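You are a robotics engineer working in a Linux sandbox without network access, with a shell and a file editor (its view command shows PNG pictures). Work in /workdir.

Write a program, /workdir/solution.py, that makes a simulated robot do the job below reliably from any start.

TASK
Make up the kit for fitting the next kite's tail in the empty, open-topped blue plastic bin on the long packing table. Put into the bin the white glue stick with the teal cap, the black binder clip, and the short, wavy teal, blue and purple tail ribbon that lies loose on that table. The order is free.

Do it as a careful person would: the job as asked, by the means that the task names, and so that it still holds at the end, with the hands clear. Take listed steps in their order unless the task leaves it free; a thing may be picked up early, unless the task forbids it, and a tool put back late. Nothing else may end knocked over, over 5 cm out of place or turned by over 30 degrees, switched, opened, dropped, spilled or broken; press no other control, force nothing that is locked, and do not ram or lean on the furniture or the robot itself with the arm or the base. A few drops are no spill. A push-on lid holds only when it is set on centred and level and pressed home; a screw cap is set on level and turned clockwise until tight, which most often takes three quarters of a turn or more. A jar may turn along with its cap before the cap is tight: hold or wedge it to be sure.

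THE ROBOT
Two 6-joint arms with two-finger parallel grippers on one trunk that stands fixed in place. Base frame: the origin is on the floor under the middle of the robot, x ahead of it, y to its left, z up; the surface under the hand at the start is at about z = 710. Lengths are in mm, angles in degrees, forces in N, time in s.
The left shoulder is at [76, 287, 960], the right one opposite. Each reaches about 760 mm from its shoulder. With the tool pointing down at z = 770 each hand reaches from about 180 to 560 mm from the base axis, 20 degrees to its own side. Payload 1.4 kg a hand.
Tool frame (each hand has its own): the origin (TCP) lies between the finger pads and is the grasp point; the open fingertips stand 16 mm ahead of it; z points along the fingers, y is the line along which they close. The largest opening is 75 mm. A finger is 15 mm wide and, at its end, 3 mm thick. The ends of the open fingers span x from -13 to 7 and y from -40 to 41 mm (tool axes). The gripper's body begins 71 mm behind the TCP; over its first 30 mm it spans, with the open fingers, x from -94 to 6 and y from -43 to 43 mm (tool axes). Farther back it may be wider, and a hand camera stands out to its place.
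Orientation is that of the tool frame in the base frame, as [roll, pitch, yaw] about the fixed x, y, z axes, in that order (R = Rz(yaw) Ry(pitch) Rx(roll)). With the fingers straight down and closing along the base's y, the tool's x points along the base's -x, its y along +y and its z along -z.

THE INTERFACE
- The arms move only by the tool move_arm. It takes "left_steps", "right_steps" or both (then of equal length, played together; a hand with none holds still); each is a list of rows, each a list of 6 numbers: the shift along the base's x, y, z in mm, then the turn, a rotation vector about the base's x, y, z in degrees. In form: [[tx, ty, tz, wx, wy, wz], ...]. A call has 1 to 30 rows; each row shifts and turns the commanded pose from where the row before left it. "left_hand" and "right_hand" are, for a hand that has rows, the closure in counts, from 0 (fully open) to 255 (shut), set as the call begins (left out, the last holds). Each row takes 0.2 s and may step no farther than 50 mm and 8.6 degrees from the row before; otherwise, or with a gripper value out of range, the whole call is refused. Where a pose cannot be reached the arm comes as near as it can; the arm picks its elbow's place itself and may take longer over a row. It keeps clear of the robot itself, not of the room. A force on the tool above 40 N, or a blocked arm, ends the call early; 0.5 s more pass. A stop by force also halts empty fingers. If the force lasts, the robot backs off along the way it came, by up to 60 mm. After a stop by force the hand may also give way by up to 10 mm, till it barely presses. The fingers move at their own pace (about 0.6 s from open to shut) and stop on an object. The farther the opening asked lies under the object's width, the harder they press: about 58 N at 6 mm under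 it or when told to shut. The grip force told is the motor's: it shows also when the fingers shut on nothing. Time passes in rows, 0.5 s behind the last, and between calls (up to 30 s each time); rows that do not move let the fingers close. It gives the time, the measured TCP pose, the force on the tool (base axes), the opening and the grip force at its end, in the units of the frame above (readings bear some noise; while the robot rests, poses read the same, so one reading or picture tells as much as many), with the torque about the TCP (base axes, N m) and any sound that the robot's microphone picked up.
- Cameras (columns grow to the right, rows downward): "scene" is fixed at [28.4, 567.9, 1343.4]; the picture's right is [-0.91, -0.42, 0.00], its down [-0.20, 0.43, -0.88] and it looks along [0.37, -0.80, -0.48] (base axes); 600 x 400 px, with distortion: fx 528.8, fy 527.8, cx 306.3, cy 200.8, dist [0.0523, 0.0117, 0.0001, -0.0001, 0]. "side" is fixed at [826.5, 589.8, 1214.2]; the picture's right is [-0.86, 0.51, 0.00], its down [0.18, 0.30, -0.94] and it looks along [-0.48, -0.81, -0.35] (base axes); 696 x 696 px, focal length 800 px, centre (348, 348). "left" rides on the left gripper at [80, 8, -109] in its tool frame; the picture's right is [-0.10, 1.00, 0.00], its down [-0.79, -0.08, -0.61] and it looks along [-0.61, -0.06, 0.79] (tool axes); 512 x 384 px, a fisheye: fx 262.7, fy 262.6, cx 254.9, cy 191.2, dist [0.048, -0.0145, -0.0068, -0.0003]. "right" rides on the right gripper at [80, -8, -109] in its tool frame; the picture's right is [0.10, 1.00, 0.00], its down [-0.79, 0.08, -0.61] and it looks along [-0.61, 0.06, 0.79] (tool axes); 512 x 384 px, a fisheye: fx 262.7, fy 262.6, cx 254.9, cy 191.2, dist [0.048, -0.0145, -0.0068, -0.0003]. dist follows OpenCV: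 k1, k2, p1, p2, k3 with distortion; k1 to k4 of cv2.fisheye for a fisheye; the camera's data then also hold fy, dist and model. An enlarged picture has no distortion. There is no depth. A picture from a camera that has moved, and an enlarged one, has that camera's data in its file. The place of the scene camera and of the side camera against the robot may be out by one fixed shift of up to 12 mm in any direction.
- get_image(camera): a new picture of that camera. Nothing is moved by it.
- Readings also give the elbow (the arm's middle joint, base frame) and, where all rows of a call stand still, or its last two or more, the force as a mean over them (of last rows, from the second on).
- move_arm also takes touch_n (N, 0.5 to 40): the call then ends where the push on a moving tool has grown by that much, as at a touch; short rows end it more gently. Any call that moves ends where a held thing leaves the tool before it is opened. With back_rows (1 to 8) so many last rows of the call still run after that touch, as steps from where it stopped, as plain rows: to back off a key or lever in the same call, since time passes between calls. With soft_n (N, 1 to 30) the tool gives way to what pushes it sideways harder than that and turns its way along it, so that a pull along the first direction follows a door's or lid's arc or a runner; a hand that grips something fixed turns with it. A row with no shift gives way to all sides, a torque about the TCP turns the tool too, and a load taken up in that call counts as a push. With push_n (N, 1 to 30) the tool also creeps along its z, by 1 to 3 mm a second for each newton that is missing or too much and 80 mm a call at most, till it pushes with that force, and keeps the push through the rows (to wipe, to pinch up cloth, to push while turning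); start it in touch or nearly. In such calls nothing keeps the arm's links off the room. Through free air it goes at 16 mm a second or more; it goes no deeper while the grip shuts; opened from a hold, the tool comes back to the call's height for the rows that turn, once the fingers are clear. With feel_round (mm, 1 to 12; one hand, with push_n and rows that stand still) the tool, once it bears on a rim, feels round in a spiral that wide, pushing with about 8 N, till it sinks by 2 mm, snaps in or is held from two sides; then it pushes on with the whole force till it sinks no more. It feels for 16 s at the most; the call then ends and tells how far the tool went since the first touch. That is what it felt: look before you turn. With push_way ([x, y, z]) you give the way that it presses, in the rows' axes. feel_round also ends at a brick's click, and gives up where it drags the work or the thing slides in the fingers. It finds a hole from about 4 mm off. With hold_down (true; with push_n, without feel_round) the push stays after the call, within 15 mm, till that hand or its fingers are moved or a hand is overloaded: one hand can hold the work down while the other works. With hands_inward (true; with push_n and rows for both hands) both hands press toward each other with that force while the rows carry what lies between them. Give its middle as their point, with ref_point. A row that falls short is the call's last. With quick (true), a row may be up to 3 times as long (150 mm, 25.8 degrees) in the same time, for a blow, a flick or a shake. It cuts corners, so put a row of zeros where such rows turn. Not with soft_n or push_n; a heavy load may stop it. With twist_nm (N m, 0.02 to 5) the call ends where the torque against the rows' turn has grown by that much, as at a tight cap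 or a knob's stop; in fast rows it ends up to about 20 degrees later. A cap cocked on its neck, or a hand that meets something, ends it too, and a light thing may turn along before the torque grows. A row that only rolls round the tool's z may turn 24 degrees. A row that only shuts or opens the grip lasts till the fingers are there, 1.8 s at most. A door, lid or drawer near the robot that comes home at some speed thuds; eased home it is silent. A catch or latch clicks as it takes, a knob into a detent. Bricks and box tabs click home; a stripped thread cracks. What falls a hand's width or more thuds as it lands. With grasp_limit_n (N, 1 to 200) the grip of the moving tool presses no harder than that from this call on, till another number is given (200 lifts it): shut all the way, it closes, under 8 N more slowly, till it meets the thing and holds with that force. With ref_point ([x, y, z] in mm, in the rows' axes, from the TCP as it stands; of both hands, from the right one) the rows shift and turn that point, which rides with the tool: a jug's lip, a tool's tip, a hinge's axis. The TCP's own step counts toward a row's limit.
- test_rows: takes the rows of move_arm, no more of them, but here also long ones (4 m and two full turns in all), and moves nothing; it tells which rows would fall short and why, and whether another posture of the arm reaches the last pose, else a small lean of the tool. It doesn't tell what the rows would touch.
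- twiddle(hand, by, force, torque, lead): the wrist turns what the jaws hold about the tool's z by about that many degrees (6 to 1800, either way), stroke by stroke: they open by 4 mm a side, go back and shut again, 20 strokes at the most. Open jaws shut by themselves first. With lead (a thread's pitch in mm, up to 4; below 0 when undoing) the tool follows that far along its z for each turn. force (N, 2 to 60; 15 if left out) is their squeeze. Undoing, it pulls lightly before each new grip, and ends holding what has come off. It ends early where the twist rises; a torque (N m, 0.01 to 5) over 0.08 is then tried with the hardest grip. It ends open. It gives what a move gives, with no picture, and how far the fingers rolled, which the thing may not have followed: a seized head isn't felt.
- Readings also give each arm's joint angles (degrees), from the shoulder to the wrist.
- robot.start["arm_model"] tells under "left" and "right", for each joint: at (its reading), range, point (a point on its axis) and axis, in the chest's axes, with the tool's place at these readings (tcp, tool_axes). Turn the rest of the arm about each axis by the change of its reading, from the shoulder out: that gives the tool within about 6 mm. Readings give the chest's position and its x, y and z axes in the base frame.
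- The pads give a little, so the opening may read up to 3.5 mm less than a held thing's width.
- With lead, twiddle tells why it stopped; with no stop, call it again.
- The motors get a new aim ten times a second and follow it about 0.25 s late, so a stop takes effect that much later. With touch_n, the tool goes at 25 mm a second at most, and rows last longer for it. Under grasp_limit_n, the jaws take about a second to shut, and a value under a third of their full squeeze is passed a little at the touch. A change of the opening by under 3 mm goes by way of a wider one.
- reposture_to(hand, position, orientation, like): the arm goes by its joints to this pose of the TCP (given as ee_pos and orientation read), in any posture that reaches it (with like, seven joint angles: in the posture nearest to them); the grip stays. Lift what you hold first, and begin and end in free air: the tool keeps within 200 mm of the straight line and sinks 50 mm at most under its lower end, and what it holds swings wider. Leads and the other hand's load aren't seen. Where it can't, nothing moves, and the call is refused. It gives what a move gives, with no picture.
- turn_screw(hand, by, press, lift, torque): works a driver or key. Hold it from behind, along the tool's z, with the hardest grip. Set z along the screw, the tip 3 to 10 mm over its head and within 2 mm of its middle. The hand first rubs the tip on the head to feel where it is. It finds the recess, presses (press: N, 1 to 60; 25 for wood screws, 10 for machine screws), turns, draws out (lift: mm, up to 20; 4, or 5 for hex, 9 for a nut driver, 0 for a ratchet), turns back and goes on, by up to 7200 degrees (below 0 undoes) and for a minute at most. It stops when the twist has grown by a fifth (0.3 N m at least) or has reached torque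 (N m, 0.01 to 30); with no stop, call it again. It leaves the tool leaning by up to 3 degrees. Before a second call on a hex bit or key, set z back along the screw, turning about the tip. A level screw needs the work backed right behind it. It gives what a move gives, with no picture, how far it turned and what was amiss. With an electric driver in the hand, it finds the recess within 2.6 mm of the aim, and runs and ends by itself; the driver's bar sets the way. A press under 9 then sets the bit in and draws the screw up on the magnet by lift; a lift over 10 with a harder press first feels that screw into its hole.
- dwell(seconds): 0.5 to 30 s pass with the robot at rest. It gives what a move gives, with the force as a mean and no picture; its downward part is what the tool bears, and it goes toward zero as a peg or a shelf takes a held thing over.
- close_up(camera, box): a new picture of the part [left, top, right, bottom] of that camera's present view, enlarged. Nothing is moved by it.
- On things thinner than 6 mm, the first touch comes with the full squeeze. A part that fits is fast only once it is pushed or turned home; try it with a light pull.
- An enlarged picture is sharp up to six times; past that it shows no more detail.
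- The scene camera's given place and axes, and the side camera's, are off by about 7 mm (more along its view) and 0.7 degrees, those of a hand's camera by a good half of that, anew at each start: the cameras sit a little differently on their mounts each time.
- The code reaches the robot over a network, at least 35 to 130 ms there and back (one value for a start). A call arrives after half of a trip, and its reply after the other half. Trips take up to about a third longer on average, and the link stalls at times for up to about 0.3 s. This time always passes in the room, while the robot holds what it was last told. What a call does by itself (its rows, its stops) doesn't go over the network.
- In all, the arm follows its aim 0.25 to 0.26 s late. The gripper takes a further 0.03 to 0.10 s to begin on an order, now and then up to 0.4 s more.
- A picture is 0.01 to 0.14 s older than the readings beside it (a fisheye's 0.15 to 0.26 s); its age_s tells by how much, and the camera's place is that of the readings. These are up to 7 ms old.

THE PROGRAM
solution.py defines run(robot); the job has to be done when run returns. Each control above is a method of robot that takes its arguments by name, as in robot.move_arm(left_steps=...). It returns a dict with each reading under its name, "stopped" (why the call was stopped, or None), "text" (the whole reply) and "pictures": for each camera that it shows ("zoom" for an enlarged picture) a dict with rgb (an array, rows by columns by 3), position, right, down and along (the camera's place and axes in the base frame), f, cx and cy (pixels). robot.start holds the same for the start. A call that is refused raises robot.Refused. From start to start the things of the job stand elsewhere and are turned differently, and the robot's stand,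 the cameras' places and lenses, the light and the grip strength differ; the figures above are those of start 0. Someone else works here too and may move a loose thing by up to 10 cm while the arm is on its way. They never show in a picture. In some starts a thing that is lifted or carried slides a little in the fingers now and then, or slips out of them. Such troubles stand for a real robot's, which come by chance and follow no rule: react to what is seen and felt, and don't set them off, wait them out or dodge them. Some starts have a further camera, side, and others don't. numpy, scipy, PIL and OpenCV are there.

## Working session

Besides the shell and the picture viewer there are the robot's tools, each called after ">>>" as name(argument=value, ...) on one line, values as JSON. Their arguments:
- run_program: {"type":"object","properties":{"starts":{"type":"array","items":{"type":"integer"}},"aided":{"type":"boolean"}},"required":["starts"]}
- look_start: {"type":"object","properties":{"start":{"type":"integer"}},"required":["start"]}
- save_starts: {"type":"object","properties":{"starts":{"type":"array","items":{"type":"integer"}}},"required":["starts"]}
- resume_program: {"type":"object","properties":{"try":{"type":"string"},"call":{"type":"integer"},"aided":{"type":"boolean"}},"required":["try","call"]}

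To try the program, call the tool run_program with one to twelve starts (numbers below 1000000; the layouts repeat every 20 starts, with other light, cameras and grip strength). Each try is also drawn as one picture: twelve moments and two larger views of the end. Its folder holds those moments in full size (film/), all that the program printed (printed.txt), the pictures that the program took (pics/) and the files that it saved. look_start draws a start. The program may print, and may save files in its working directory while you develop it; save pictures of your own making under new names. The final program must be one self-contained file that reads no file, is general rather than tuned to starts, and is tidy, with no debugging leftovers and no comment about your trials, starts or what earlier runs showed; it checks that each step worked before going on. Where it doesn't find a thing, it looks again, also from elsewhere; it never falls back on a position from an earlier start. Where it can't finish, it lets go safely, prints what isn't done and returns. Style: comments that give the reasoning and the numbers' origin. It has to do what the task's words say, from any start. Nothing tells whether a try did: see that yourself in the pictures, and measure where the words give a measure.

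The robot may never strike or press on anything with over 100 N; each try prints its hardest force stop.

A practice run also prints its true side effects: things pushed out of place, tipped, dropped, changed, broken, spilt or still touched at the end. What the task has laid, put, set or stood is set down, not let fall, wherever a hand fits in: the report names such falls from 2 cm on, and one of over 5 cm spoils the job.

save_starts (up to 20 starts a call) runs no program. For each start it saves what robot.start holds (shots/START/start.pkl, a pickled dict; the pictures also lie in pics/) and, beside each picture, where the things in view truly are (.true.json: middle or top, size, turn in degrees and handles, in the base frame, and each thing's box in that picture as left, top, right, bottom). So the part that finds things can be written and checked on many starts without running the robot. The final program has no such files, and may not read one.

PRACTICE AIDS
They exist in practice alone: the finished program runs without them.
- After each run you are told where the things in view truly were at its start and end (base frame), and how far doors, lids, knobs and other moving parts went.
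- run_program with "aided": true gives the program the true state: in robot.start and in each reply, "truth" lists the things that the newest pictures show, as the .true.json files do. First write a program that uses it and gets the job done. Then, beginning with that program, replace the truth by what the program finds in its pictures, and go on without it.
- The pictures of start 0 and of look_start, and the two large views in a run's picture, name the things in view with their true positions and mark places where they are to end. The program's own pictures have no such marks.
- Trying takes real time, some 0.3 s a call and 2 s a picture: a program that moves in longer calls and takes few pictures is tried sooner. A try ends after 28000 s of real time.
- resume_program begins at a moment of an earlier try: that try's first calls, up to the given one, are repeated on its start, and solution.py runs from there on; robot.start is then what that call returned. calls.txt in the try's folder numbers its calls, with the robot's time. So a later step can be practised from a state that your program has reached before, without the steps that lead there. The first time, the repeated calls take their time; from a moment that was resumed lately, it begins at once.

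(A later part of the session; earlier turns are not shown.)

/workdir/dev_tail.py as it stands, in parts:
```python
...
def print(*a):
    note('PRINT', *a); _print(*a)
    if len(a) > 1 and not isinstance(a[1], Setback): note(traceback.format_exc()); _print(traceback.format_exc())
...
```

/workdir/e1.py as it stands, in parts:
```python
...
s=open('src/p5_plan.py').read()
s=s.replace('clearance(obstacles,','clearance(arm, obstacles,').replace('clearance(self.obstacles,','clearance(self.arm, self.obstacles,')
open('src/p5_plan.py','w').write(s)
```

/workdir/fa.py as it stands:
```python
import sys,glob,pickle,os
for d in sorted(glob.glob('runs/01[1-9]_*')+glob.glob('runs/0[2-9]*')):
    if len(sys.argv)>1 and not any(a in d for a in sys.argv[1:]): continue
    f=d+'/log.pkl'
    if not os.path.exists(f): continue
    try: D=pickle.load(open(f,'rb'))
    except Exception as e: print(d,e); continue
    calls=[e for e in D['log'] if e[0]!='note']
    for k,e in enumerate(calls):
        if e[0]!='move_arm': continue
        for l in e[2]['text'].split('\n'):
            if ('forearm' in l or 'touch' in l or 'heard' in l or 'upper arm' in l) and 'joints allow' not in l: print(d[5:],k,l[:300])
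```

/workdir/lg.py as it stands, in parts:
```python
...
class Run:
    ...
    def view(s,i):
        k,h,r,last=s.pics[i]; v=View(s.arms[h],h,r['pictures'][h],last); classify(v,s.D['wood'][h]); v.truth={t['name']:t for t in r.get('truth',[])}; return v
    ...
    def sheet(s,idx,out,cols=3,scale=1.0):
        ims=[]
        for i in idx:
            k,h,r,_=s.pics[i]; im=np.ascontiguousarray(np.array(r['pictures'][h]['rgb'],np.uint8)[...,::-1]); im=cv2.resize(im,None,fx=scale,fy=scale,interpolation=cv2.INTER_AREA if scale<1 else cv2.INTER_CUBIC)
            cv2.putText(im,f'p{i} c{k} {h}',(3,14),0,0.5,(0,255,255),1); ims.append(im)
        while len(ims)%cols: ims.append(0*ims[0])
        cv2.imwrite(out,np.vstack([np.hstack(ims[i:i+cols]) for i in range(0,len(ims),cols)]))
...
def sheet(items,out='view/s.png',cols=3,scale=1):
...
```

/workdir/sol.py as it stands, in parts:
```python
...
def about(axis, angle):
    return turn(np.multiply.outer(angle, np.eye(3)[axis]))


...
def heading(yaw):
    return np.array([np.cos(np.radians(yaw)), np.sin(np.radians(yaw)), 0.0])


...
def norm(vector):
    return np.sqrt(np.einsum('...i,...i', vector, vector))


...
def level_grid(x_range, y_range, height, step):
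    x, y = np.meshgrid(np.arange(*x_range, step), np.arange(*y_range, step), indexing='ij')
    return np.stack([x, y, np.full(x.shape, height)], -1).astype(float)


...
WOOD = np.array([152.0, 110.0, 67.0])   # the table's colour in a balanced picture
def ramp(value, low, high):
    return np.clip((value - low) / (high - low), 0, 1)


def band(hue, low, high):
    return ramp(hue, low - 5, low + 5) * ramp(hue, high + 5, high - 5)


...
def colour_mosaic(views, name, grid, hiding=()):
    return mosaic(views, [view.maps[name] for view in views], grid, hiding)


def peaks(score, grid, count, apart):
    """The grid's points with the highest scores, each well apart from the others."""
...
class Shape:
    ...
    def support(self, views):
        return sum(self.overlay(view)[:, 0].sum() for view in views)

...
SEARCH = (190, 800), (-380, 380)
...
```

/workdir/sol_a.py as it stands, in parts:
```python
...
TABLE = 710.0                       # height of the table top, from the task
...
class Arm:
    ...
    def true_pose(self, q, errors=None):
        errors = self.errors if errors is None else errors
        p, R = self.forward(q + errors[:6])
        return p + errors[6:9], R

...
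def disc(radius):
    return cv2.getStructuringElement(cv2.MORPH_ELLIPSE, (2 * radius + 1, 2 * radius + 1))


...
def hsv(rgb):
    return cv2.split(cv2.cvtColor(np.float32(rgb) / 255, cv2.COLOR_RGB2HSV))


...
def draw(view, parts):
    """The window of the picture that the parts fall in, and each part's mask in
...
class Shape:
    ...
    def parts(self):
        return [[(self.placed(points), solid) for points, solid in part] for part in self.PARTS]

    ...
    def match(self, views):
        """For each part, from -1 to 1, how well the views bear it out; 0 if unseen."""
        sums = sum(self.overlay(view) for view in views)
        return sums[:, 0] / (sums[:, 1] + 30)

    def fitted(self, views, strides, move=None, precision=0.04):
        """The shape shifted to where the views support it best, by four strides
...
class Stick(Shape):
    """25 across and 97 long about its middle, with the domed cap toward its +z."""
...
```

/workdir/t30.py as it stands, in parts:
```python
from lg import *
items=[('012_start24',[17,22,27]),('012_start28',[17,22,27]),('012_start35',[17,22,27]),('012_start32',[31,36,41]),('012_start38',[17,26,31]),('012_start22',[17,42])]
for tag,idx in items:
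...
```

>>> run_program(starts=[62,40,44,45,48,50,51,52,53,54,55,56])

```text
start 62: the program ran to its end; ended at 1232 s after 439 calls; force stops 0; side effects: none; picture: runs/014_start62/film.png
truly, at the start (base frame, mm): glue stick middle [316.0, 1.0, 758.0], turned 108.0 degrees; bin marked TAILS middle [554.0, -15.0, 773.0], turned 93.0 degrees; binder clip middle [246.0, -31.0, 718.0], turned 99.0 degrees; curled ribbon middle [372.0, 39.0, 714.0]; kite rod middle [495.0, 224.0, 711.0]; long rainbow tail middle [446.0, 340.0, 695.0]; kite rod middle [447.0, 426.0, 711.0]
truly, at the end (base frame, mm): glue stick middle [557.0, -4.0, 763.0], turned 92.0 degrees; bin marked TAILS middle [554.0, -15.0, 773.0], turned 93.0 degrees; binder clip middle [480.0, -8.0, 723.0], turned 87.0 degrees; curled ribbon middle [579.0, -26.0, 721.0]; kite rod middle [447.0, 426.0, 711.0]; long rainbow tail middle [446.0, 340.0, 695.0]; kite rod middle [491.0, 471.0, 711.0]; kite rod middle [495.0, 224.0, 711.0]; crumpled tissue middle [338.0, 662.0, 717.0]; kite rod middle [503.0, -560.0, 711.0]; packed kite middle [608.0, -354.0, 746.0]; kite with tails middle [570.0, 429.0, 710.0]; packed kite middle [595.0, -296.0, 746.0]; packed kite middle [599.0, -354.0, 722.0], turned 90.0 degrees; kite rod middle [482.0, 630.0, 711.0]; packed kite middle [625.0, -354.0, 738.0], turned 90.0 degrees
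truly, parts that move: tape reel turns from 0 (shut) to 360 (open) degrees: 0 at the start, 0 to 0 on the way, 0 at the end
Setback: the glue stick is no longer where it was
Setback: what is left is not in sight, or no way was found to take it
Done: the binder clip, the ribbon and the glue stick are in the bin.

start 40: the simulator could not run this start; take another

start 44: the program ran to its end; ended at 678 s after 267 calls; force stops 0; side effects: none; picture: runs/014_start44/film.png
truly, at the start (base frame, mm): glue stick middle [390.0, 28.0, 758.0], turned 129.0 degrees; bin marked TAILS middle [663.0, -7.0, 773.0], turned 92.0 degrees; binder clip middle [358.0, -46.0, 718.0], turned -93.0 degrees; curled ribbon middle [472.0, 39.0, 714.0]
truly, at the end (base frame, mm): glue stick middle [616.0, -13.0, 763.0], turned -180.0 degrees; bin marked TAILS middle [663.0, -7.0, 773.0], turned 92.0 degrees; binder clip middle [668.0, -31.0, 723.0], turned 1.0 degrees; curled ribbon middle [637.0, -42.0, 722.0]; kite rod middle [547.0, 426.0, 711.0]; long rainbow tail middle [546.0, 340.0, 695.0]; crumpled tissue middle [439.0, 662.0, 717.0]
Done: the binder clip, the ribbon and the glue stick are in the bin.

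start 45: the program ran to its end; ended at 676 s after 261 calls; force stops 0; side effects: none; picture: runs/014_start45/film.png
truly, at the start (base frame, mm): glue stick middle [302.0, 148.0, 758.0], turned 96.0 degrees; bin marked TAILS middle [604.0, 35.0, 773.0], turned 93.0 degrees; binder clip middle [357.0, 18.0, 718.0], turned -45.0 degrees; curled ribbon middle [422.0, 89.0, 714.0]; kite rod middle [545.0, 274.0, 711.0]; long rainbow tail middle [496.0, 390.0, 695.0]
truly, at the end (base frame, mm): glue stick middle [549.0, 31.0, 763.0], turned 40.0 degrees; bin marked TAILS middle [603.0, 35.0, 773.0], turned 93.0 degrees; binder clip middle [613.0, 67.0, 723.0], turned -173.0 degrees; curled ribbon middle [636.0, 60.0, 720.0]; long rainbow tail middle [496.0, 390.0, 695.0]; kite rod middle [497.0, 476.0, 711.0]; kite rod middle [545.0, 274.0, 711.0]; kite rod middle [541.0, 521.0, 711.0]; kite rod middle [553.0, -510.0, 711.0]
truly, parts that move: tape reel turns from 0 (shut) to 360 (open) degrees: 0 at the start, 0 to 0 on the way, 0 at the end
Done: the binder clip, the ribbon and the glue stick are in the bin.

start 48: the program ran to its end; ended at 780 s after 301 calls; force stops 0; side effects: none; picture: runs/014_start48/film.png
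truly, at the start (base frame, mm): glue stick middle [306.0, 30.0, 758.0], turned -92.0 degrees; bin marked TAILS middle [588.0, -36.0, 772.0], turned -90.0 degrees; binder clip middle [326.0, -62.0, 718.0], turned -42.0 degrees; curled ribbon middle [422.0, 39.0, 714.0]; kite rod middle [545.0, 224.0, 711.0]
truly, at the end (base frame, mm): glue stick middle [532.0, -36.0, 762.0], turned -39.0 degrees; bin marked TAILS middle [588.0, -36.0, 772.0], turned -90.0 degrees; binder clip middle [599.0, -40.0, 722.0], turned -90.0 degrees; curled ribbon middle [598.0, -46.0, 726.0]; kite rod middle [497.0, 426.0, 711.0]; long rainbow tail middle [496.0, 340.0, 695.0]; kite rod middle [541.0, 471.0, 711.0]; crumpled tissue middle [388.0, 662.0, 717.0]; kite rod middle [545.0, 224.0, 711.0]; kite rod middle [553.0, -560.0, 711.0]
truly, parts that move: tape reel turns from 0 (shut) to 360 (open) degrees: 0 at the start, 0 to 0 on the way, 0 at the end
Setback: not all that was packed shows in the bin
Done: the binder clip, the ribbon and the glue stick are in the bin.

start 50: the simulator could not run this start; take another

start 51: the program ran to its end; ended at 796 s after 300 calls; force stops 0; side effects: none; picture: runs/014_start51/film.png
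truly, at the start (base frame, mm): glue stick middle [309.0, 47.0, 758.0], turned 140.0 degrees; bin marked TAILS middle [555.0, -52.0, 772.0], turned 88.0 degrees; binder clip middle [375.0, -101.0, 718.0], turned 164.0 degrees; curled ribbon middle [372.0, 39.0, 714.0]; kite rod middle [495.0, 224.0, 711.0]; packed kite middle [595.0, -181.0, 746.0]; packed kite middle [599.0, -179.0, 730.0], turned 90.0 degrees; packed kite middle [592.0, -180.0, 722.0], turned 90.0 degrees; packed kite middle [599.0, -237.0, 730.0], turned 90.0 degrees; packed kite middle [604.0, -179.0, 714.0], turned 90.0 degrees; packed kite middle [634.0, -237.0, 746.0]; packed kite middle [595.0, -296.0, 746.0]; long rainbow tail middle [446.0, 340.0, 695.0]; packed kite middle [638.0, -179.0, 738.0], turned 90.0 degrees; packed kite middle [629.0, -237.0, 738.0], turned 90.0 degrees
truly, at the end (base frame, mm): glue stick middle [520.0, -43.0, 727.0], turned -70.0 degrees; bin marked TAILS middle [555.0, -52.0, 772.0], turned 88.0 degrees; binder clip middle [584.0, -35.0, 722.0], turned -180.0 degrees; curled ribbon middle [498.0, -52.0, 717.0]; kite rod middle [447.0, 426.0, 711.0]; long rainbow tail middle [446.0, 340.0, 695.0]; kite rod middle [491.0, 471.0, 711.0]; kite rod middle [495.0, 224.0, 711.0]; crumpled tissue middle [338.0, 662.0, 717.0]; kite rod middle [503.0, -560.0, 711.0]; packed kite middle [608.0, -354.0, 746.0]; kite with tails middle [570.0, 429.0, 710.0]; packed kite middle [595.0, -296.0, 746.0]; packed kite middle [599.0, -354.0, 722.0], turned 90.0 degrees; kite rod middle [482.0, 630.0, 711.0]; packed kite middle [625.0, -354.0, 738.0], turned 90.0 degrees
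truly, parts that move: tape reel turns from 0 (shut) to 360 (open) degrees: 0 at the start, 0 to 0 on the way, 0 at the end
Setback: not all that was packed shows in the bin
Not sure: the glue stick was put in the bin, but does not show there.

start 52: the program ran to its end; ended at 863 s after 331 calls; force stops 0; side effects: none; picture: runs/014_start52/film.png
truly, at the start (base frame, mm): glue stick middle [301.0, 9.0, 758.0], turned 77.0 degrees; bin marked TAILS middle [604.0, -15.0, 773.0], turned 93.0 degrees; binder clip middle [430.0, -107.0, 718.0], turned 135.0 degrees; curled ribbon middle [422.0, 39.0, 714.0]; kite rod middle [545.0, 224.0, 711.0]
truly, at the end (base frame, mm): glue stick middle [542.0, -22.0, 763.0], turned 131.0 degrees; bin marked TAILS middle [604.0, -15.0, 773.0], turned 93.0 degrees; binder clip middle [607.0, 7.0, 723.0], turned -176.0 degrees; curled ribbon middle [602.0, -32.0, 719.0]; kite rod middle [497.0, 426.0, 711.0]; long rainbow tail middle [496.0, 340.0, 695.0]; kite rod middle [541.0, 471.0, 711.0]; crumpled tissue middle [388.0, 662.0, 717.0]; kite rod middle [545.0, 224.0, 711.0]; kite rod middle [553.0, -560.0, 711.0]
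truly, parts that move: tape reel turns from 0 (shut) to 360 (open) degrees: 0 at the start, 0 to 0 on the way, 0 at the end
Setback: the binder clip is no longer where it was
Done: the binder clip, the ribbon and the glue stick are in the bin.

start 53: the simulator could not run this start; take another

start 54: the program ran to its end; ended at 700 s after 267 calls; force stops 0; side effects: none; picture: runs/014_start54/film.png
truly, at the start (base frame, mm): glue stick middle [282.0, 50.0, 758.0], turned 93.0 degrees; bin marked TAILS middle [554.0, -15.0, 773.0], turned 93.0 degrees; binder clip middle [252.0, -104.0, 718.0], turned 94.0 degrees; curled ribbon middle [372.0, 39.0, 714.0]; packed kite middle [595.0, -181.0, 746.0]; packed kite middle [599.0, -179.0, 730.0], turned 90.0 degrees; packed kite middle [592.0, -180.0, 722.0], turned 90.0 degrees; kite rod middle [495.0, 224.0, 711.0]; packed kite middle [599.0, -237.0, 730.0], turned 90.0 degrees; packed kite middle [604.0, -179.0, 714.0], turned 90.0 degrees; packed kite middle [634.0, -237.0, 746.0]; packed kite middle [595.0, -296.0, 746.0]; packed kite middle [638.0, -179.0, 738.0], turned 90.0 degrees
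truly, at the end (base frame, mm): glue stick middle [485.0, -19.0, 763.0], turned 147.0 degrees; bin marked TAILS middle [554.0, -15.0, 773.0], turned 93.0 degrees; binder clip middle [566.0, 13.0, 723.0], turned -174.0 degrees; curled ribbon middle [564.0, -32.0, 719.0]; kite rod middle [447.0, 426.0, 711.0]; long rainbow tail middle [446.0, 340.0, 695.0]; kite rod middle [491.0, 471.0, 711.0]; crumpled tissue middle [338.0, 662.0, 717.0]; kite rod middle [495.0, 224.0, 711.0]; kite rod middle [503.0, -560.0, 711.0]; packed kite middle [608.0, -354.0, 746.0]; packed kite middle [595.0, -296.0, 746.0]; packed kite middle [599.0, -354.0, 722.0], turned 90.0 degrees; kite with tails middle [570.0, 429.0, 710.0]
truly, parts that move: tape reel turns from 0 (shut) to 360 (open) degrees: 0 at the start, 0 to 0 on the way, 0 at the end
Done: the binder clip, the ribbon and the glue stick are in the bin.

start 55: the simulator could not run this start; take another

start 56: the simulator could not run this start; take another
```

```bash
cd /workdir; free -m; df -h /workdir | tail -1; wc -l mc_a.txt; grep -c BAD mc_a.txt; for n in 51 48 62; do echo == $n; cut -c1-200 runs/014_start$n/notes.txt; done; python3 fa.py 014_
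```

```text
               total        used        free      shared  buff/cache   available
Mem:            3987         593        3087          13         557        3394
Swap:              0           0           0
/dev/vda        252G  3.5G   78G   5% /
68 mc_a.txt
0
== 51
[30|p12] calibration 0.28 1711 1839
[36|p14] in bin ('bind', 0) ('ribb', 0) ('glue', 0)
[36|p14] stock [549.3 -55.7 710. ] -2.98 ('bind', [374.0, -90.0, 717.0], -106, False) ('ribb', [366.0, 35.0, 714.0], False, False) ('glue', [305.0, 46.0, 758.0], 0, np.True_)
[36|p14] worth binder clip 14.92 14.92
[36|p14] plan binder clip left [373. -89. 732.][-106.   -0.    8.] 47 17.12 True [564. -13. 745.][-94.  -0.  26.] 16.57
[53|p15] refit [0.53] [0.71] [-1.4 -2.9  0. ] [-1.3 -2.2  0. ] 0.50 -0.89
[53|p15] shift [-1.3 -2.2  0. ]
[57|p15] closed 32.00 [-1.1  1.6 -2.3]
[75|p16] bin [0.92] [0.93] [1.5 1.2 0. ] 0.52 31.50
[89|p16] down 31.70 [-0.26, -0.12, -0.88]
[109|p17] in bin ('bind', 190) ('ribb', 0) ('glue', 0)
[109|p17] packed binder clip [570.9 -16.3 733.7]
[109|p17] worth ribbon 22.80 23.60
[109|p17] plan ribbon right [368.  59. 726.][49. -0.  0.] 44 28.56 True [508. -49. 746.][-1.  5.  4.] 20.07
[127|p18] overlap 0.92 0.94
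[127|p18] shift [-1.5  1.3  0. ]
[132|p18] closed 1.50 [-1.2  1.  -2.9]
[152|p19] bin [0.73] [0.75] [ 1.5 -2.2  0. ] 0.23 1.50
[169|p19] down 1.50 [-1.1 -1.6 -0.5]
[192|p20] in bin ('bind', 197) ('ribb', 165) ('glue', 0)
[192|p20] packed ribbon [508.2 -49.6 729.3]
[192|p20] plan glue stick right [303.  43. 790.][50. 28.  0.] 62 26.31 True [560. -74. 795.][87. 28.  0.] 19.81
[207|p21] refit [0.46, 0.65] [0.69, 0.88] [-2.3  2.9  0. ] [-2.5  2.6  0. ] 0.00 -0.70
[207|p21] shift [-2.5  2.6  0. ]
[211|p21] closed 23.80 [-1.0, 0.31, 0.28]
[228|p22] bin [0.82] [0.87] [ 3.3 -5.3  0. ] 0.10 23.80
[244|p22] down 23.80 [-0.4  0.7 -2.1]
[264|p23] in bin ('bind', 203) ('ribb', 232) ('glue', 0)
[264|p23] packed glue stick [560.4 -68.7 760.8]
[264|p23] PRINT Setback: not all that was packed shows in the bin
[300|p37] in bin ('bind', 296) ('ribb', 272) ('glue', 10)
[300|p37] stock [550.1 -55.1 710. ] -3.03
[300|p37] PRINT Not sure: the glue stick was put in the bin, but does not show there.
[300|p37] cpu 123.78
== 48
[30|p12] calibration 0.30 2097 2364
[36|p14] in bin ('bind', 0) ('ribb', 0) ('glue', 0)
[36|p14] stock [603.6 -43.5 710. ] 179.91 ('bind', [321.0, -76.0, 717.0], 43, False) ('ribb', [428.0, 34.0, 714.0], False, False) ('glue', [314.0, 29.0, 758.0], 0, np.True_)
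[36|p14] worth binder clip 23.60 23.60
[36|p14] plan binder clip right [319. -78. 729.][37. 10.  0.] 56 23.08 True [596. -47. 736.][-0. 32. -3.] 19.27
[51|p15] refit [0.12] [0.64] [6.1 4.6 0. ] [4.5 3.2 0. ] 7.39 -0.80
[51|p15] shift [4.5 3.2 0. ]
[56|p15] closed 30.70 [-1.1 -0.2 -1.2]
[73|p16] bin [0.97] [0.99] [-2.8 -2.2  0. ] 2.32 30.70
[88|p16] down 30.70 [2.1 0.9 0.5]
[108|p17] in bin ('bind', 183) ('ribb', 0) ('glue', 0)
[108|p17] packed binder clip [607.2 -46.7 728.1]
[108|p17] worth ribbon 21.48 23.60
[108|p17] plan ribbon right [411.  32. 727.][61. 10.  0.] 44 20.35 True [597. -44. 735.][-3. 29.  1.] 20.72
[126|p18] overlap 0.86 1.00
[126|p18] shift [-0.28, 0.15, 0.0]
[132|p18] closed 1.60 [ 0.9  3.3 -0.6]
[152|p19] bin [0.68] [0.69] [ 4.1 -1.8  0. ] 1.97 1.60
[171|p19] down 1.60 [5.1 2.7 5.3]
[194|p20] in bin ('bind', 108) ('ribb', 268) ('glue', 0)
[194|p20] packed ribbon [612.6 -39.6 727.2]
[194|p20] plan glue stick right [312.  31. 790.][-50.  20.   0.] 62 34.75 True [535. -45. 795.][ 3. 20. -0.] 20.39
[209|p21] refit [0.85, 0.93] [0.92, 0.92] [ 0.3 -1.5  0. ] [ 0.  -1.2  0. ] 0.00 -0.76
[209|p21] shift [ 0.  -1.2  0. ]
[213|p21] closed 23.80 [-0.59, 0.3, -0.58]
[230|p22] bin [0.83] [0.85] [-6.3 -3.   0. ] 2.20 23.80
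[245|p22] down 23.80 [ 0.4  0.6 -2.3]
[265|p23] in bin ('bind', 131) ('ribb', 25) ('glue', 401)
[265|p23] packed glue stick [539.5 -44.  760.5]
[265|p23] PRINT Setback: not all that was packed shows in the bin
[301|p37] in bin ('bind', 152) ('ribb', 241) ('glue', 475)
[301|p37] stock [603.1 -42.8 710. ] -179.80
[301|p37] PRINT Done: the binder clip, the ribbon and the glue stick are in the bin.
[301|p37] cpu 122.36
== 62
[30|p12] calibration 0.27 1698 2191
[36|p14] in bin ('bind', 0) ('ribb', 0) ('glue', 0)
[36|p14] stock [540.  -11.3 710. ] 3.88 ('bind', [245.0, -27.0, 717.0], -169, False) ('ribb', [355.0, 40.0, 714.0], False, False) ('glue', [302.0, 4.0, 758.0], 0, np.True_)
[36|p14] worth binder clip -99 14.92
[36|p14] worth ribbon 21.48 23.60
[36|p14] plan ribbon right [338.  39. 726.][69. -0.  0.] 44 22.59 True [554. -54. 742.][ 94.   0. -21.] 17.60
[54|p15] overlap 0.93 1.00
[54|p15] shift [-0.68, 0.26, 0.0]
[60|p15] closed 1.20 [-0.2  1.3 -0. ]
[80|p16] bin [0.87] [0.87] [ 2.2 -1.8  0. ] 1.20 1.20
[97|p16] down 1.20 [-0.28, 0.16, -0.7]
[120|p17] in bin ('bind', 0) ('ribb', 261) ('glue', 0)
[120|p17] packed ribbon [559.7 -53.3 726.7]
[120|p17] worth binder clip -99 14.92
[120|p17] plan glue stick right [301.   6. 791.][-60.  -0.   0.] 62 32.24 False [308. 141. 791.][-30.  -0.   0.] 46.85
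[135|p18] refit [0.68, 0.92] [0.79, 0.8] [ 1.6 -2.2  0. ] [ 1.2 -1.7  0. ] 0.00 -0.90
[135|p18] shift [ 1.2 -1.7  0. ]
[139|p18] closed 23.70 [0.32, -0.81, -0.14]
[172|p18] down 23.60 [0.6 1.2 0.5]
[190|p18] plan binder clip right [247. -25. 733.][ 17. -20.  -8.] 56 18.36 True [484.  -7. 751.][4. 4. 8.] 18.75
[205|p19] refit [0.84] [0.88] [0.85, -0.61, 0.0] [0.69, -0.63, 0.0] 0.76 -0.98
[205|p19] shift [0.69, -0.63, 0.0]
[209|p19] closed 31.70 [-1.  -0.3  0.1]
[226|p20] bin [0.87] [0.87] [ 4.7 -2.2  0. ] 0.18 31.50
[243|p20] down 31.40 [0.2 0.7 3.2]
[263|p21] in bin ('bind', 158) ('ribb', 239) ('glue', 0)
[263|p21] packed binder clip [487.7  -3.5 737. ]
[263|p21] plan glue stick right [308. 139. 790.][50. 28.  0.] 62 31.62 True [543.  -1. 795.][77. 28.  0.] 20.23
[278|p22] refit [-0.0, 0.21] [0.09, 0.28] [1.7 4.7 0. ] [0.8 3.4 0. ] 0.00 -0.70
[278|p22] PRINT Setback: the glue stick is no longer where it was
[326|p36] in bin ('bind', 168) ('ribb', 254) ('glue', 0)
[326|p36] stock [539.4 -10.9 710. ] 3.95
[326|p36] PRINT Setback: what is left is not in sight, or no way was found to take it
[362|p50] in bin ('bind', 168) ('ribb', 250) ('glue', 0)
[362|p50] stock [541.6  -9.6 710. ] 3.63 ('glue', [310.0, 145.0, 758.0], 0, np.True_)
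[362|p50] plan glue stick right [312. 142. 790.][120.  28.  -0.] 62 20.50 True [545.  -1. 795.][74. 28.  0.] 20.98
[377|p51] refit [0.67, 0.75] [0.79, 0.8] [-2.4  0.1  0. ] [-2.2 -0.3  0. ] 0.00 -0.70
[377|p51] shift [-2.2 -0.3  0. ]
[381|p51] closed 23.60 [-1.7 -0.9 -3. ]
[398|p52] bin [0.95] [0.96] [-1.3 -0.5  0. ] 0.27 23.70
[415|p52] down 23.70 [-1.2 -0.5 -2.2]
[439|p53] in bin ('bind', 157) ('ribb', 234) ('glue', 369)
[439|p53] packed glue stick [546.7   1.4 763.8]
[439|p53] PRINT Done: the binder clip, the ribbon and the glue stick are in the bin.
[439|p53] cpu 166.38
```

```bash
cd /workdir; pkill -f mc.py; python3 - <<'E'
from lg import *
sheet([('51',[20,22,23]),('62',[22,36]),('48',[23])])
E
python3 lg.py 51 238 250 | cut -c1-200; cat mc_a.txt | awk '{print $NF}' | tr '\n' ' '
```

```text
238 r 4 t 615.3 [559.4 -75.5 852.7] [87 28 -2] lag [-0.4 -1.7  0.4] [-0.5 -0.2 -0.6] m 10 F [1. 0. 1.] gap 23.8  
239 r 3 t 617.3 [559.5 -74.7 846.2] [87 28 -2] lag [-0.8 -1.5  4.6] [-0.3 -0.5 -0.4] m 10 F [-6. -1.  0.] gap 23.8  
240 r 4 t 619.7 [560.  -74.6 829.3] [87 28  0] lag [-0.4 -1.7  1.7] [-0.7 -0.1 -0.4] m 8 F [-4. -0. -0.] gap 23.8  
241 r 4 t 622.1 [559.6 -73.5 819.7] [87 28  0] lag [-0.5 -1.3  3.3] [-0.4 -0.3 -0.4] m 9 F [-7. -2. -1.] gap 23.8  
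242 r 4 t 624.5 [558.3 -74.  804.6] [87 28  1] lag [ 1.2 -0.8  4.3] [-0.1 -0.5 -0.2] m 11 F [-7. -2. -0.] gap 23.8  
243 r 4 t 626.7 [559.7 -72.8 793.8] [87 28  0] lag [ 2.1 -0.   7.2] [-0.1 -0.3 -0. ] m 11 F [ 1. -1.  2.] gap 23.8  
244 r 3 t 628.9 [559.3 -72.8 792.6] [87 28  0] lag [1.8 0.2 7.2] [ 0.1 -0.5  0.1] m 13 F [7. 3. 2.] gap 23.8  
    [244|p22] down 23.80 [-0.4  0.7 -2.1]
245 r 2 t 631.1 [557.9 -73.7 788.3] [87 28  0] lag [ 0.5 -0.7  2.9] [ 0.  -0.2  0.1] m 14 F [2. 1. 2.] gap 41.6  
246 r 5 t 633.6 [560.3 -72.1 808.9] [87 28  0] lag [-1.  -0.4 -2.1] [-0.1  0.3  0. ] m 11 F [-4. -2. -1.] gap 41.6  
247 r 4 t 635.9 [561.2 -72.2 821.6] [87 28  0] lag [-0.1  0.1 -2.1] [0.  0.2 0.1] m 8 F [-1. -0. -0.] gap 41.6  
248 r 4 t 638.2 [558.9 -74.9 829.1] [87 28  0] lag [-1.6 -0.5 -7.3] [0.2 0.7 0.4] m 10 F [ 0.  1. -0.] gap 41.6  
249 r 4 t 640.7 [558.6 -75.9 838.2] [86 27 -1] lag [ -1.4  -1.  -10.2] [-0.1  1.1  0.3] m 9 F [ 0. -0. -3.] gap 41.6  
250 r 4 t 643.2 [559.5 -76.3 852.8] [87 28 -2] lag [-0.4 -1.3 -9.4] [-0.   1.   0.2] m 9 F [ 9.  4. -1.] gap 41.6  
28s 36s 30s 20s 24s 26s 31s 16s 31s 21s 35s 23s 44s 18s 41s 34s 34s 34s 47s 120s 702s 95s 27s 22s 25s 31s 36s 23s 43s 27s 42s 30s 56s 16s 55s 33s 45s 36s 39s 29s 50s 67s 42s 37s 38s 36s 47s 30s 46s 36s 54s 31s 30s 29s 89s 69s 44s 45s 39s 38s 38s 93s 34s 23s 31s 44s 48s 34s 36s 
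```

View /workdir/view/s.png

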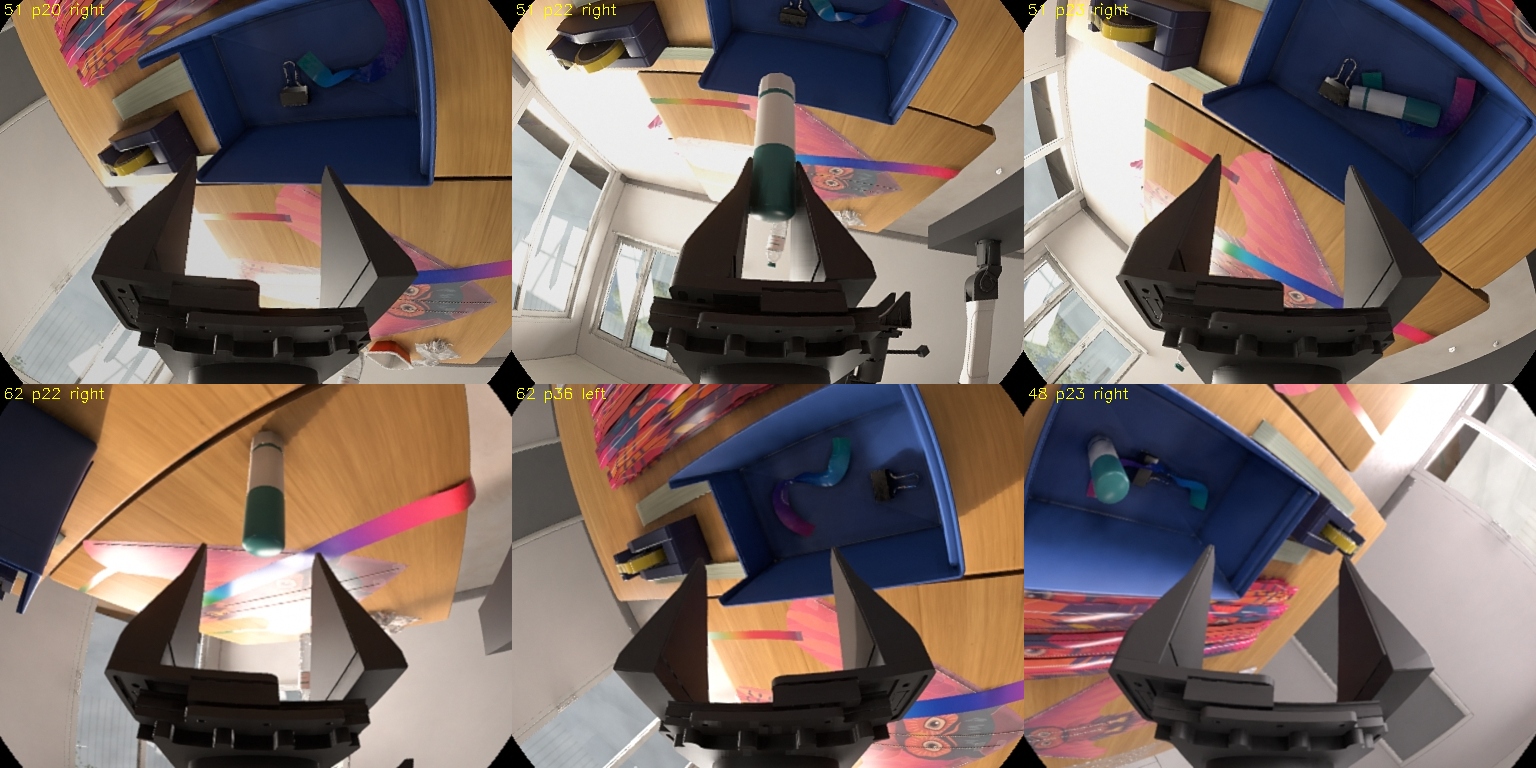

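```bash
cd /workdir; cat > t34.py <<'E'
from lg import *
import glob,re
# colours of the stick in every close look
for d in sorted(glob.glob('runs/01[1-4]_*')):
    try: r=Run(d[5:])
    except Exception as e: continue
    notes=open(d+'/notes.txt').read().split('\n')
    for i,l in enumerate(notes):
        m=re.match(r'\[\d+\|p(\d+)\] refit \[([-\d.]+),? +([-\d.]+)\] \[([-\d.]+),? +([-\d.]+)\]',l)
        if not m: continue
        v=r.view(int(m.group(1))); 
        # the stick stands between the fingers, about 36 below
        p,R=v.arm.true_pose(v.q); g=p+R@(-2,0,4); s=Stick((g[0],g[1],TABLE+Stick.HALF),np.eye(3)).fitted([v],(3,3))
        box,masks=draw(v,s.parts()); h,sa,va=hsv(v.balanced+2); wood=v.maps['wood']>0.5; lit=np.median(va[wood]); out=[]
        cap=cv2.erode(masks[0],disc(4))>0.9; body=cv2.erode(masks[1]*(1-masks[0]),disc(4))>0.9
        for mk in (cap,body):
            if mk.sum()<5: out.append('-'); continue
            out.append(' '.join('%s %s'%(n,np.percentile(x[box][mk],[10,50,90]).round(k)) for n,x,k in (('h',h,0),('s',100*sa,0),('v',100*va/lit,0))).replace('.',''))
        print(d[5:].replace('start',''),m.group(4),m.group(5),'| cap',out[0],'| body',out[1],'| wood h %.0f s %.0f'%(np.median(h[wood]),100*np.median(sa[wood])))
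E
python3 t34.py
```

```text
012_22 0.54 0.92 | cap h [166 172 176] s [19 34 38] v [34 37 43] | body h [24 27 32] s [16 19 22] v [59 74 82] | wood h 30 s 49
012_22 0.92 0.95 | cap h [176 180 181] s [41 49 52] v [46 64 84] | body h [ 28  32 100] s [ 3  8 14] v [ 89 117 155] | wood h 31 s 56
012_24 0.92 0.93 | cap h [173 176 177] s [45 48 51] v [33 56 78] | body h [28 31 38] s [ 5 15 23] v [ 74 105 128] | wood h 32 s 55
012_28 0.88 0.92 | cap h [173 175 177] s [40 48 51] v [41 53 65] | body h [ 31  33 113] s [11 15 18] v [ 56  97 124] | wood h 31 s 55
012_32 0.89 0.92 | cap h [175 177 179] s [42 52 55] v [33 55 69] | body h [29 32 58] s [11 13 17] v [ 69 107 135] | wood h 31 s 55
012_35 0.89 0.94 | cap h [173 176 179] s [41 49 52] v [41 55 76] | body h [29 32 91] s [10 15 19] v [ 79 101 132] | wood h 31 s 55
012_38 0.83 0.94 | cap h [174 177 180] s [41 49 53] v [31 44 59] | body h [26 31 46] s [13 15 17] v [ 65  85 101] | wood h 30 s 52
012_38 0.84 0.92 | cap h [169 174 179] s [40 46 52] v [30 38 52] | body h [29 31 40] s [13 17 20] v [61 78 88] | wood h 31 s 53
013_41 0.92 0.94 | cap h [177 179 180] s [44 51 54] v [40 54 70] | body h [26 29 38] s [ 9 13 16] v [ 71  96 131] | wood h 30 s 55
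013_42 0.91 0.9 | cap h [169 176 178] s [37 47 53] v [46 58 77] | body h [33 35 37] s [11 14 18] v [ 93 119 151] | wood h 31 s 56
013_42 0.72 0.88 | cap h [167 170 178] s [32 37 40] v [33 36 48] | body h [27 29 34] s [21 24 27] v [59 73 80] | wood h 31 s 50
013_43 0.96 0.88 | cap h [179 180 182] s [49 52 55] v [ 74 107 113] | body h [180 332 335] s [ 4  7 24] v [129 164 167] | wood h 30 s 58
013_46 0.88 0.92 | cap h [175 179 180] s [39 50 53] v [38 58 78] | body h [27 29 44] s [ 8 11 19] v [ 71 109 147] | wood h 31 s 55
013_47 0.86 0.93 | cap h [174 176 178] s [39 49 51] v [40 58 72] | body h [29 30 46] s [13 16 19] v [ 76 102 133] | wood h 30 s 56
013_49 0.92 0.93 | cap h [173 177 179] s [43 48 51] v [36 43 58] | body h [28 30 37] s [14 18 22] v [ 72  87 109] | wood h 31 s 53
014_44 0.9 0.96 | cap h [174 176 178] s [44 48 50] v [40 52 66] | body h [31 34 46] s [11 14 17] v [ 74  95 123] | wood h 31 s 54
014_45 0.7 0.93 | cap h [164 172 175] s [33 40 46] v [33 35 51] | body h [28 31 38] s [16 21 23] v [56 71 79] | wood h 31 s 52
014_48 0.92 0.92 | cap h [173 175 176] s [42 49 52] v [41 58 76] | body h [ 33  37 122] s [ 8 15 18] v [ 62 107 137] | wood h 32 s 55
014_51 0.69 0.88 | cap h [163 171 177] s [29 37 42] v [34 36 50] | body h [23 26 32] s [20 25 28] v [57 75 80] | wood h 30 s 51
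014_52 0.9 0.93 | cap h [176 178 179] s [41 49 51] v [37 59 75] | body h [27 30 50] s [ 6 13 17] v [ 73 108 133] | wood h 31 s 55
014_54 0.91 0.94 | cap h [174 176 178] s [43 51 53] v [46 63 73] | body h [30 33 49] s [11 14 18] v [ 81 111 138] | wood h 31 s 56
014_62 0.79 0.8 | cap h [158 173 176] s [26 41 50] v [35 42 60] | body h [27 28 33] s [12 18 24] v [ 81  97 133] | wood h 31 s 60
014_62 0.09 0.28 | cap h [139 151 175] s [23 28 42] v [27 29 52] | body h [25 27 30] s [31 35 37] v [60 69 74] | wood h 30 s 57
014_62 0.79 0.8 | cap h [156 172 174] s [31 47 51] v [31 64 89] | body h [ 25  33 163] s [ 3 18 32] v [ 74 124 141] | wood h 31 s 59
```

```bash
cd /workdir; cat > t35.py <<'E'
from lg import *
import sol,glob,re
from data import seen
old=sol.classify
def variant(k):
    def cl(view):
        hue,s,v=hsv(view.balanced+2); wooden=view.maps['wood']; lit=np.median(v[wooden>0.5]) if wooden.sum()>3000 else WOOD[0]/255
        warm=np.maximum(band(hue,5,60),ramp(s,.3,.18))
        if k==0: t=band(hue,145,196)*ramp(s,.14,.26); w=warm*ramp(s,.44,.3)
        if k==1: t=band(hue,120,196)*ramp(s,.12,.22); w=warm*ramp(s,.47,.37)
        view.maps['teal']=t*ramp(s,.78,.66); view.maps['white']=w*ramp(v/lit,.3,.5); view.evidence={}
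    return cl
def guesses(views):
    G=[]
    for height in (85.0, Stick.RADIUS):
        grid = level_grid(*SEARCH, TABLE + height, 3.0)
        teal, count = colour_mosaic(views, 'teal', grid)
        score = cv2.GaussianBlur(teal * np.minimum(count, 2.5), (0, 0), 2) - 0.4
        for x, y, _ in peaks(score, grid, 3, 25):
            if height > Stick.RADIUS: G.append(Stick((x, y, TABLE + Stick.HALF), np.eye(3)).fitted(views, (4, 4)))
            else:
                lying = [Stick((x, y, TABLE + height) - 29 * heading(yaw), about(2, yaw) @ about(1, 90)) for yaw in range(0, 360, 15)]
                G.append(max(lying, key=lambda guess: guess.support(views)).fitted(views, (4, 4, 6)))
    return sorted(((g.match(views)-(.4,.55)).min(),g.match(views).round(2).tolist(),g.upright,g.p[:2].round(1).tolist()) for g in G)[::-1]
sets=[('014_start62',range(23,37)),('014_start62',range(37,51)),('014_start62',range(1,15)),('014_start51',range(1,15)),('014_start45',range(1,15)),('013_start43',range(1,15)),('012_start22',range(1,13)),('014_start54',range(1,15))]
for tag,idx in sets:
    r=Run(tag); V=[r.view(i) for i in idx]
    for k in (0,1):
        for v in V: variant(k)(v)
        G=guesses(V); top=G[0]; other=[g for g in G if norm(np.subtract(g[3],top[3]))>15 or not g[2]][:1]
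        print(tag,idx[0],k,'%.2f'%top[0],top[1:],'next',[('%.2f'%g[0],g[1:]) for g in other])
r=Run('62'); v=r.view(22)
for k in (0,1):
    variant(k)(v); s=Stick((308,141,758.5),np.eye(3)).fitted([v],(4,4)); print(s.p,s.match([v]).round(2).tolist())
E
python3 t35.py
```

```text
014_start62 23 0 -0.01 ([0.39, 0.65], np.True_, [309.7, 144.8]) next [('-0.24', ([0.16, 0.53], np.False_, [607.0, 360.4]))]
014_start62 23 1 0.16 ([0.56, 0.89], np.True_, [309.6, 144.7]) next [('-0.10', ([0.3, 0.64], np.False_, [614.3, 359.6]))]
014_start62 37 0 0.03 ([0.43, 0.73], np.True_, [310.4, 145.4]) next [('-0.11', ([0.38, 0.44], np.False_, [605.1, 358.1]))]
014_start62 37 1 0.13 ([0.53, 0.9], np.True_, [309.7, 144.8]) next [('0.03', ([0.61, 0.58], np.False_, [611.8, 358.6]))]
014_start62 1 0 0.35 ([0.75, 0.91], np.True_, [302.0, 4.0]) next [('-0.12', ([0.28, 0.51], np.False_, [586.5, 393.1]))]
014_start62 1 1 0.39 ([0.79, 0.94], np.True_, [302.2, 4.0]) next [('-0.17', ([0.61, 0.38], np.False_, [606.4, 356.0]))]
014_start51 1 0 0.22 ([0.62, 0.92], np.True_, [305.3, 45.8]) next [('-0.38', ([0.02, 0.65], np.False_, [600.2, 387.8]))]
014_start51 1 1 0.26 ([0.66, 0.95], np.True_, [305.2, 45.7]) next [('-0.23', ([0.17, 0.51], np.False_, [610.9, 333.0]))]
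014_start45 1 0 0.29 ([0.69, 0.97], np.True_, [290.9, 153.3]) next [('-0.65', ([-0.25, 0.46], np.False_, [293.1, 186.9]))]
014_start45 1 1 0.36 ([0.76, 0.97], np.True_, [290.9, 153.4]) next [('-0.63', ([-0.23, 0.51], np.False_, [292.7, 186.7]))]
013_start43 1 0 0.12 ([0.52, 0.95], np.True_, [333.9, 147.4]) next [('-0.72', ([-0.32, 0.52], np.False_, [341.6, 181.0]))]
013_start43 1 1 0.22 ([0.62, 0.95], np.True_, [333.6, 147.9]) next [('-0.68', ([-0.28, 0.57], np.False_, [339.7, 180.9]))]
012_start22 1 0 0.35 ([0.75, 0.93], np.True_, [301.2, 3.1]) next [('-0.35', ([0.05, 0.66], np.False_, [598.3, 350.2]))]
012_start22 1 1 0.39 ([0.79, 0.95], np.True_, [301.1, 3.2]) next [('-0.08', ([0.32, 0.84], np.False_, [608.6, 347.8]))]
014_start54 1 0 0.30 ([0.7, 0.94], np.True_, [299.4, 48.0]) next [('-0.38', ([0.02, 0.23], np.False_, [625.0, 379.0]))]
014_start54 1 1 0.34 ([0.74, 0.96], np.True_, [299.7, 48.0]) next [('-0.12', ([0.28, 0.55], np.False_, [649.4, 377.5]))]
[311.8 146.  758.5] [0.08, 0.3]
[310.5 144.5 758.5] [0.64, 0.84]
```

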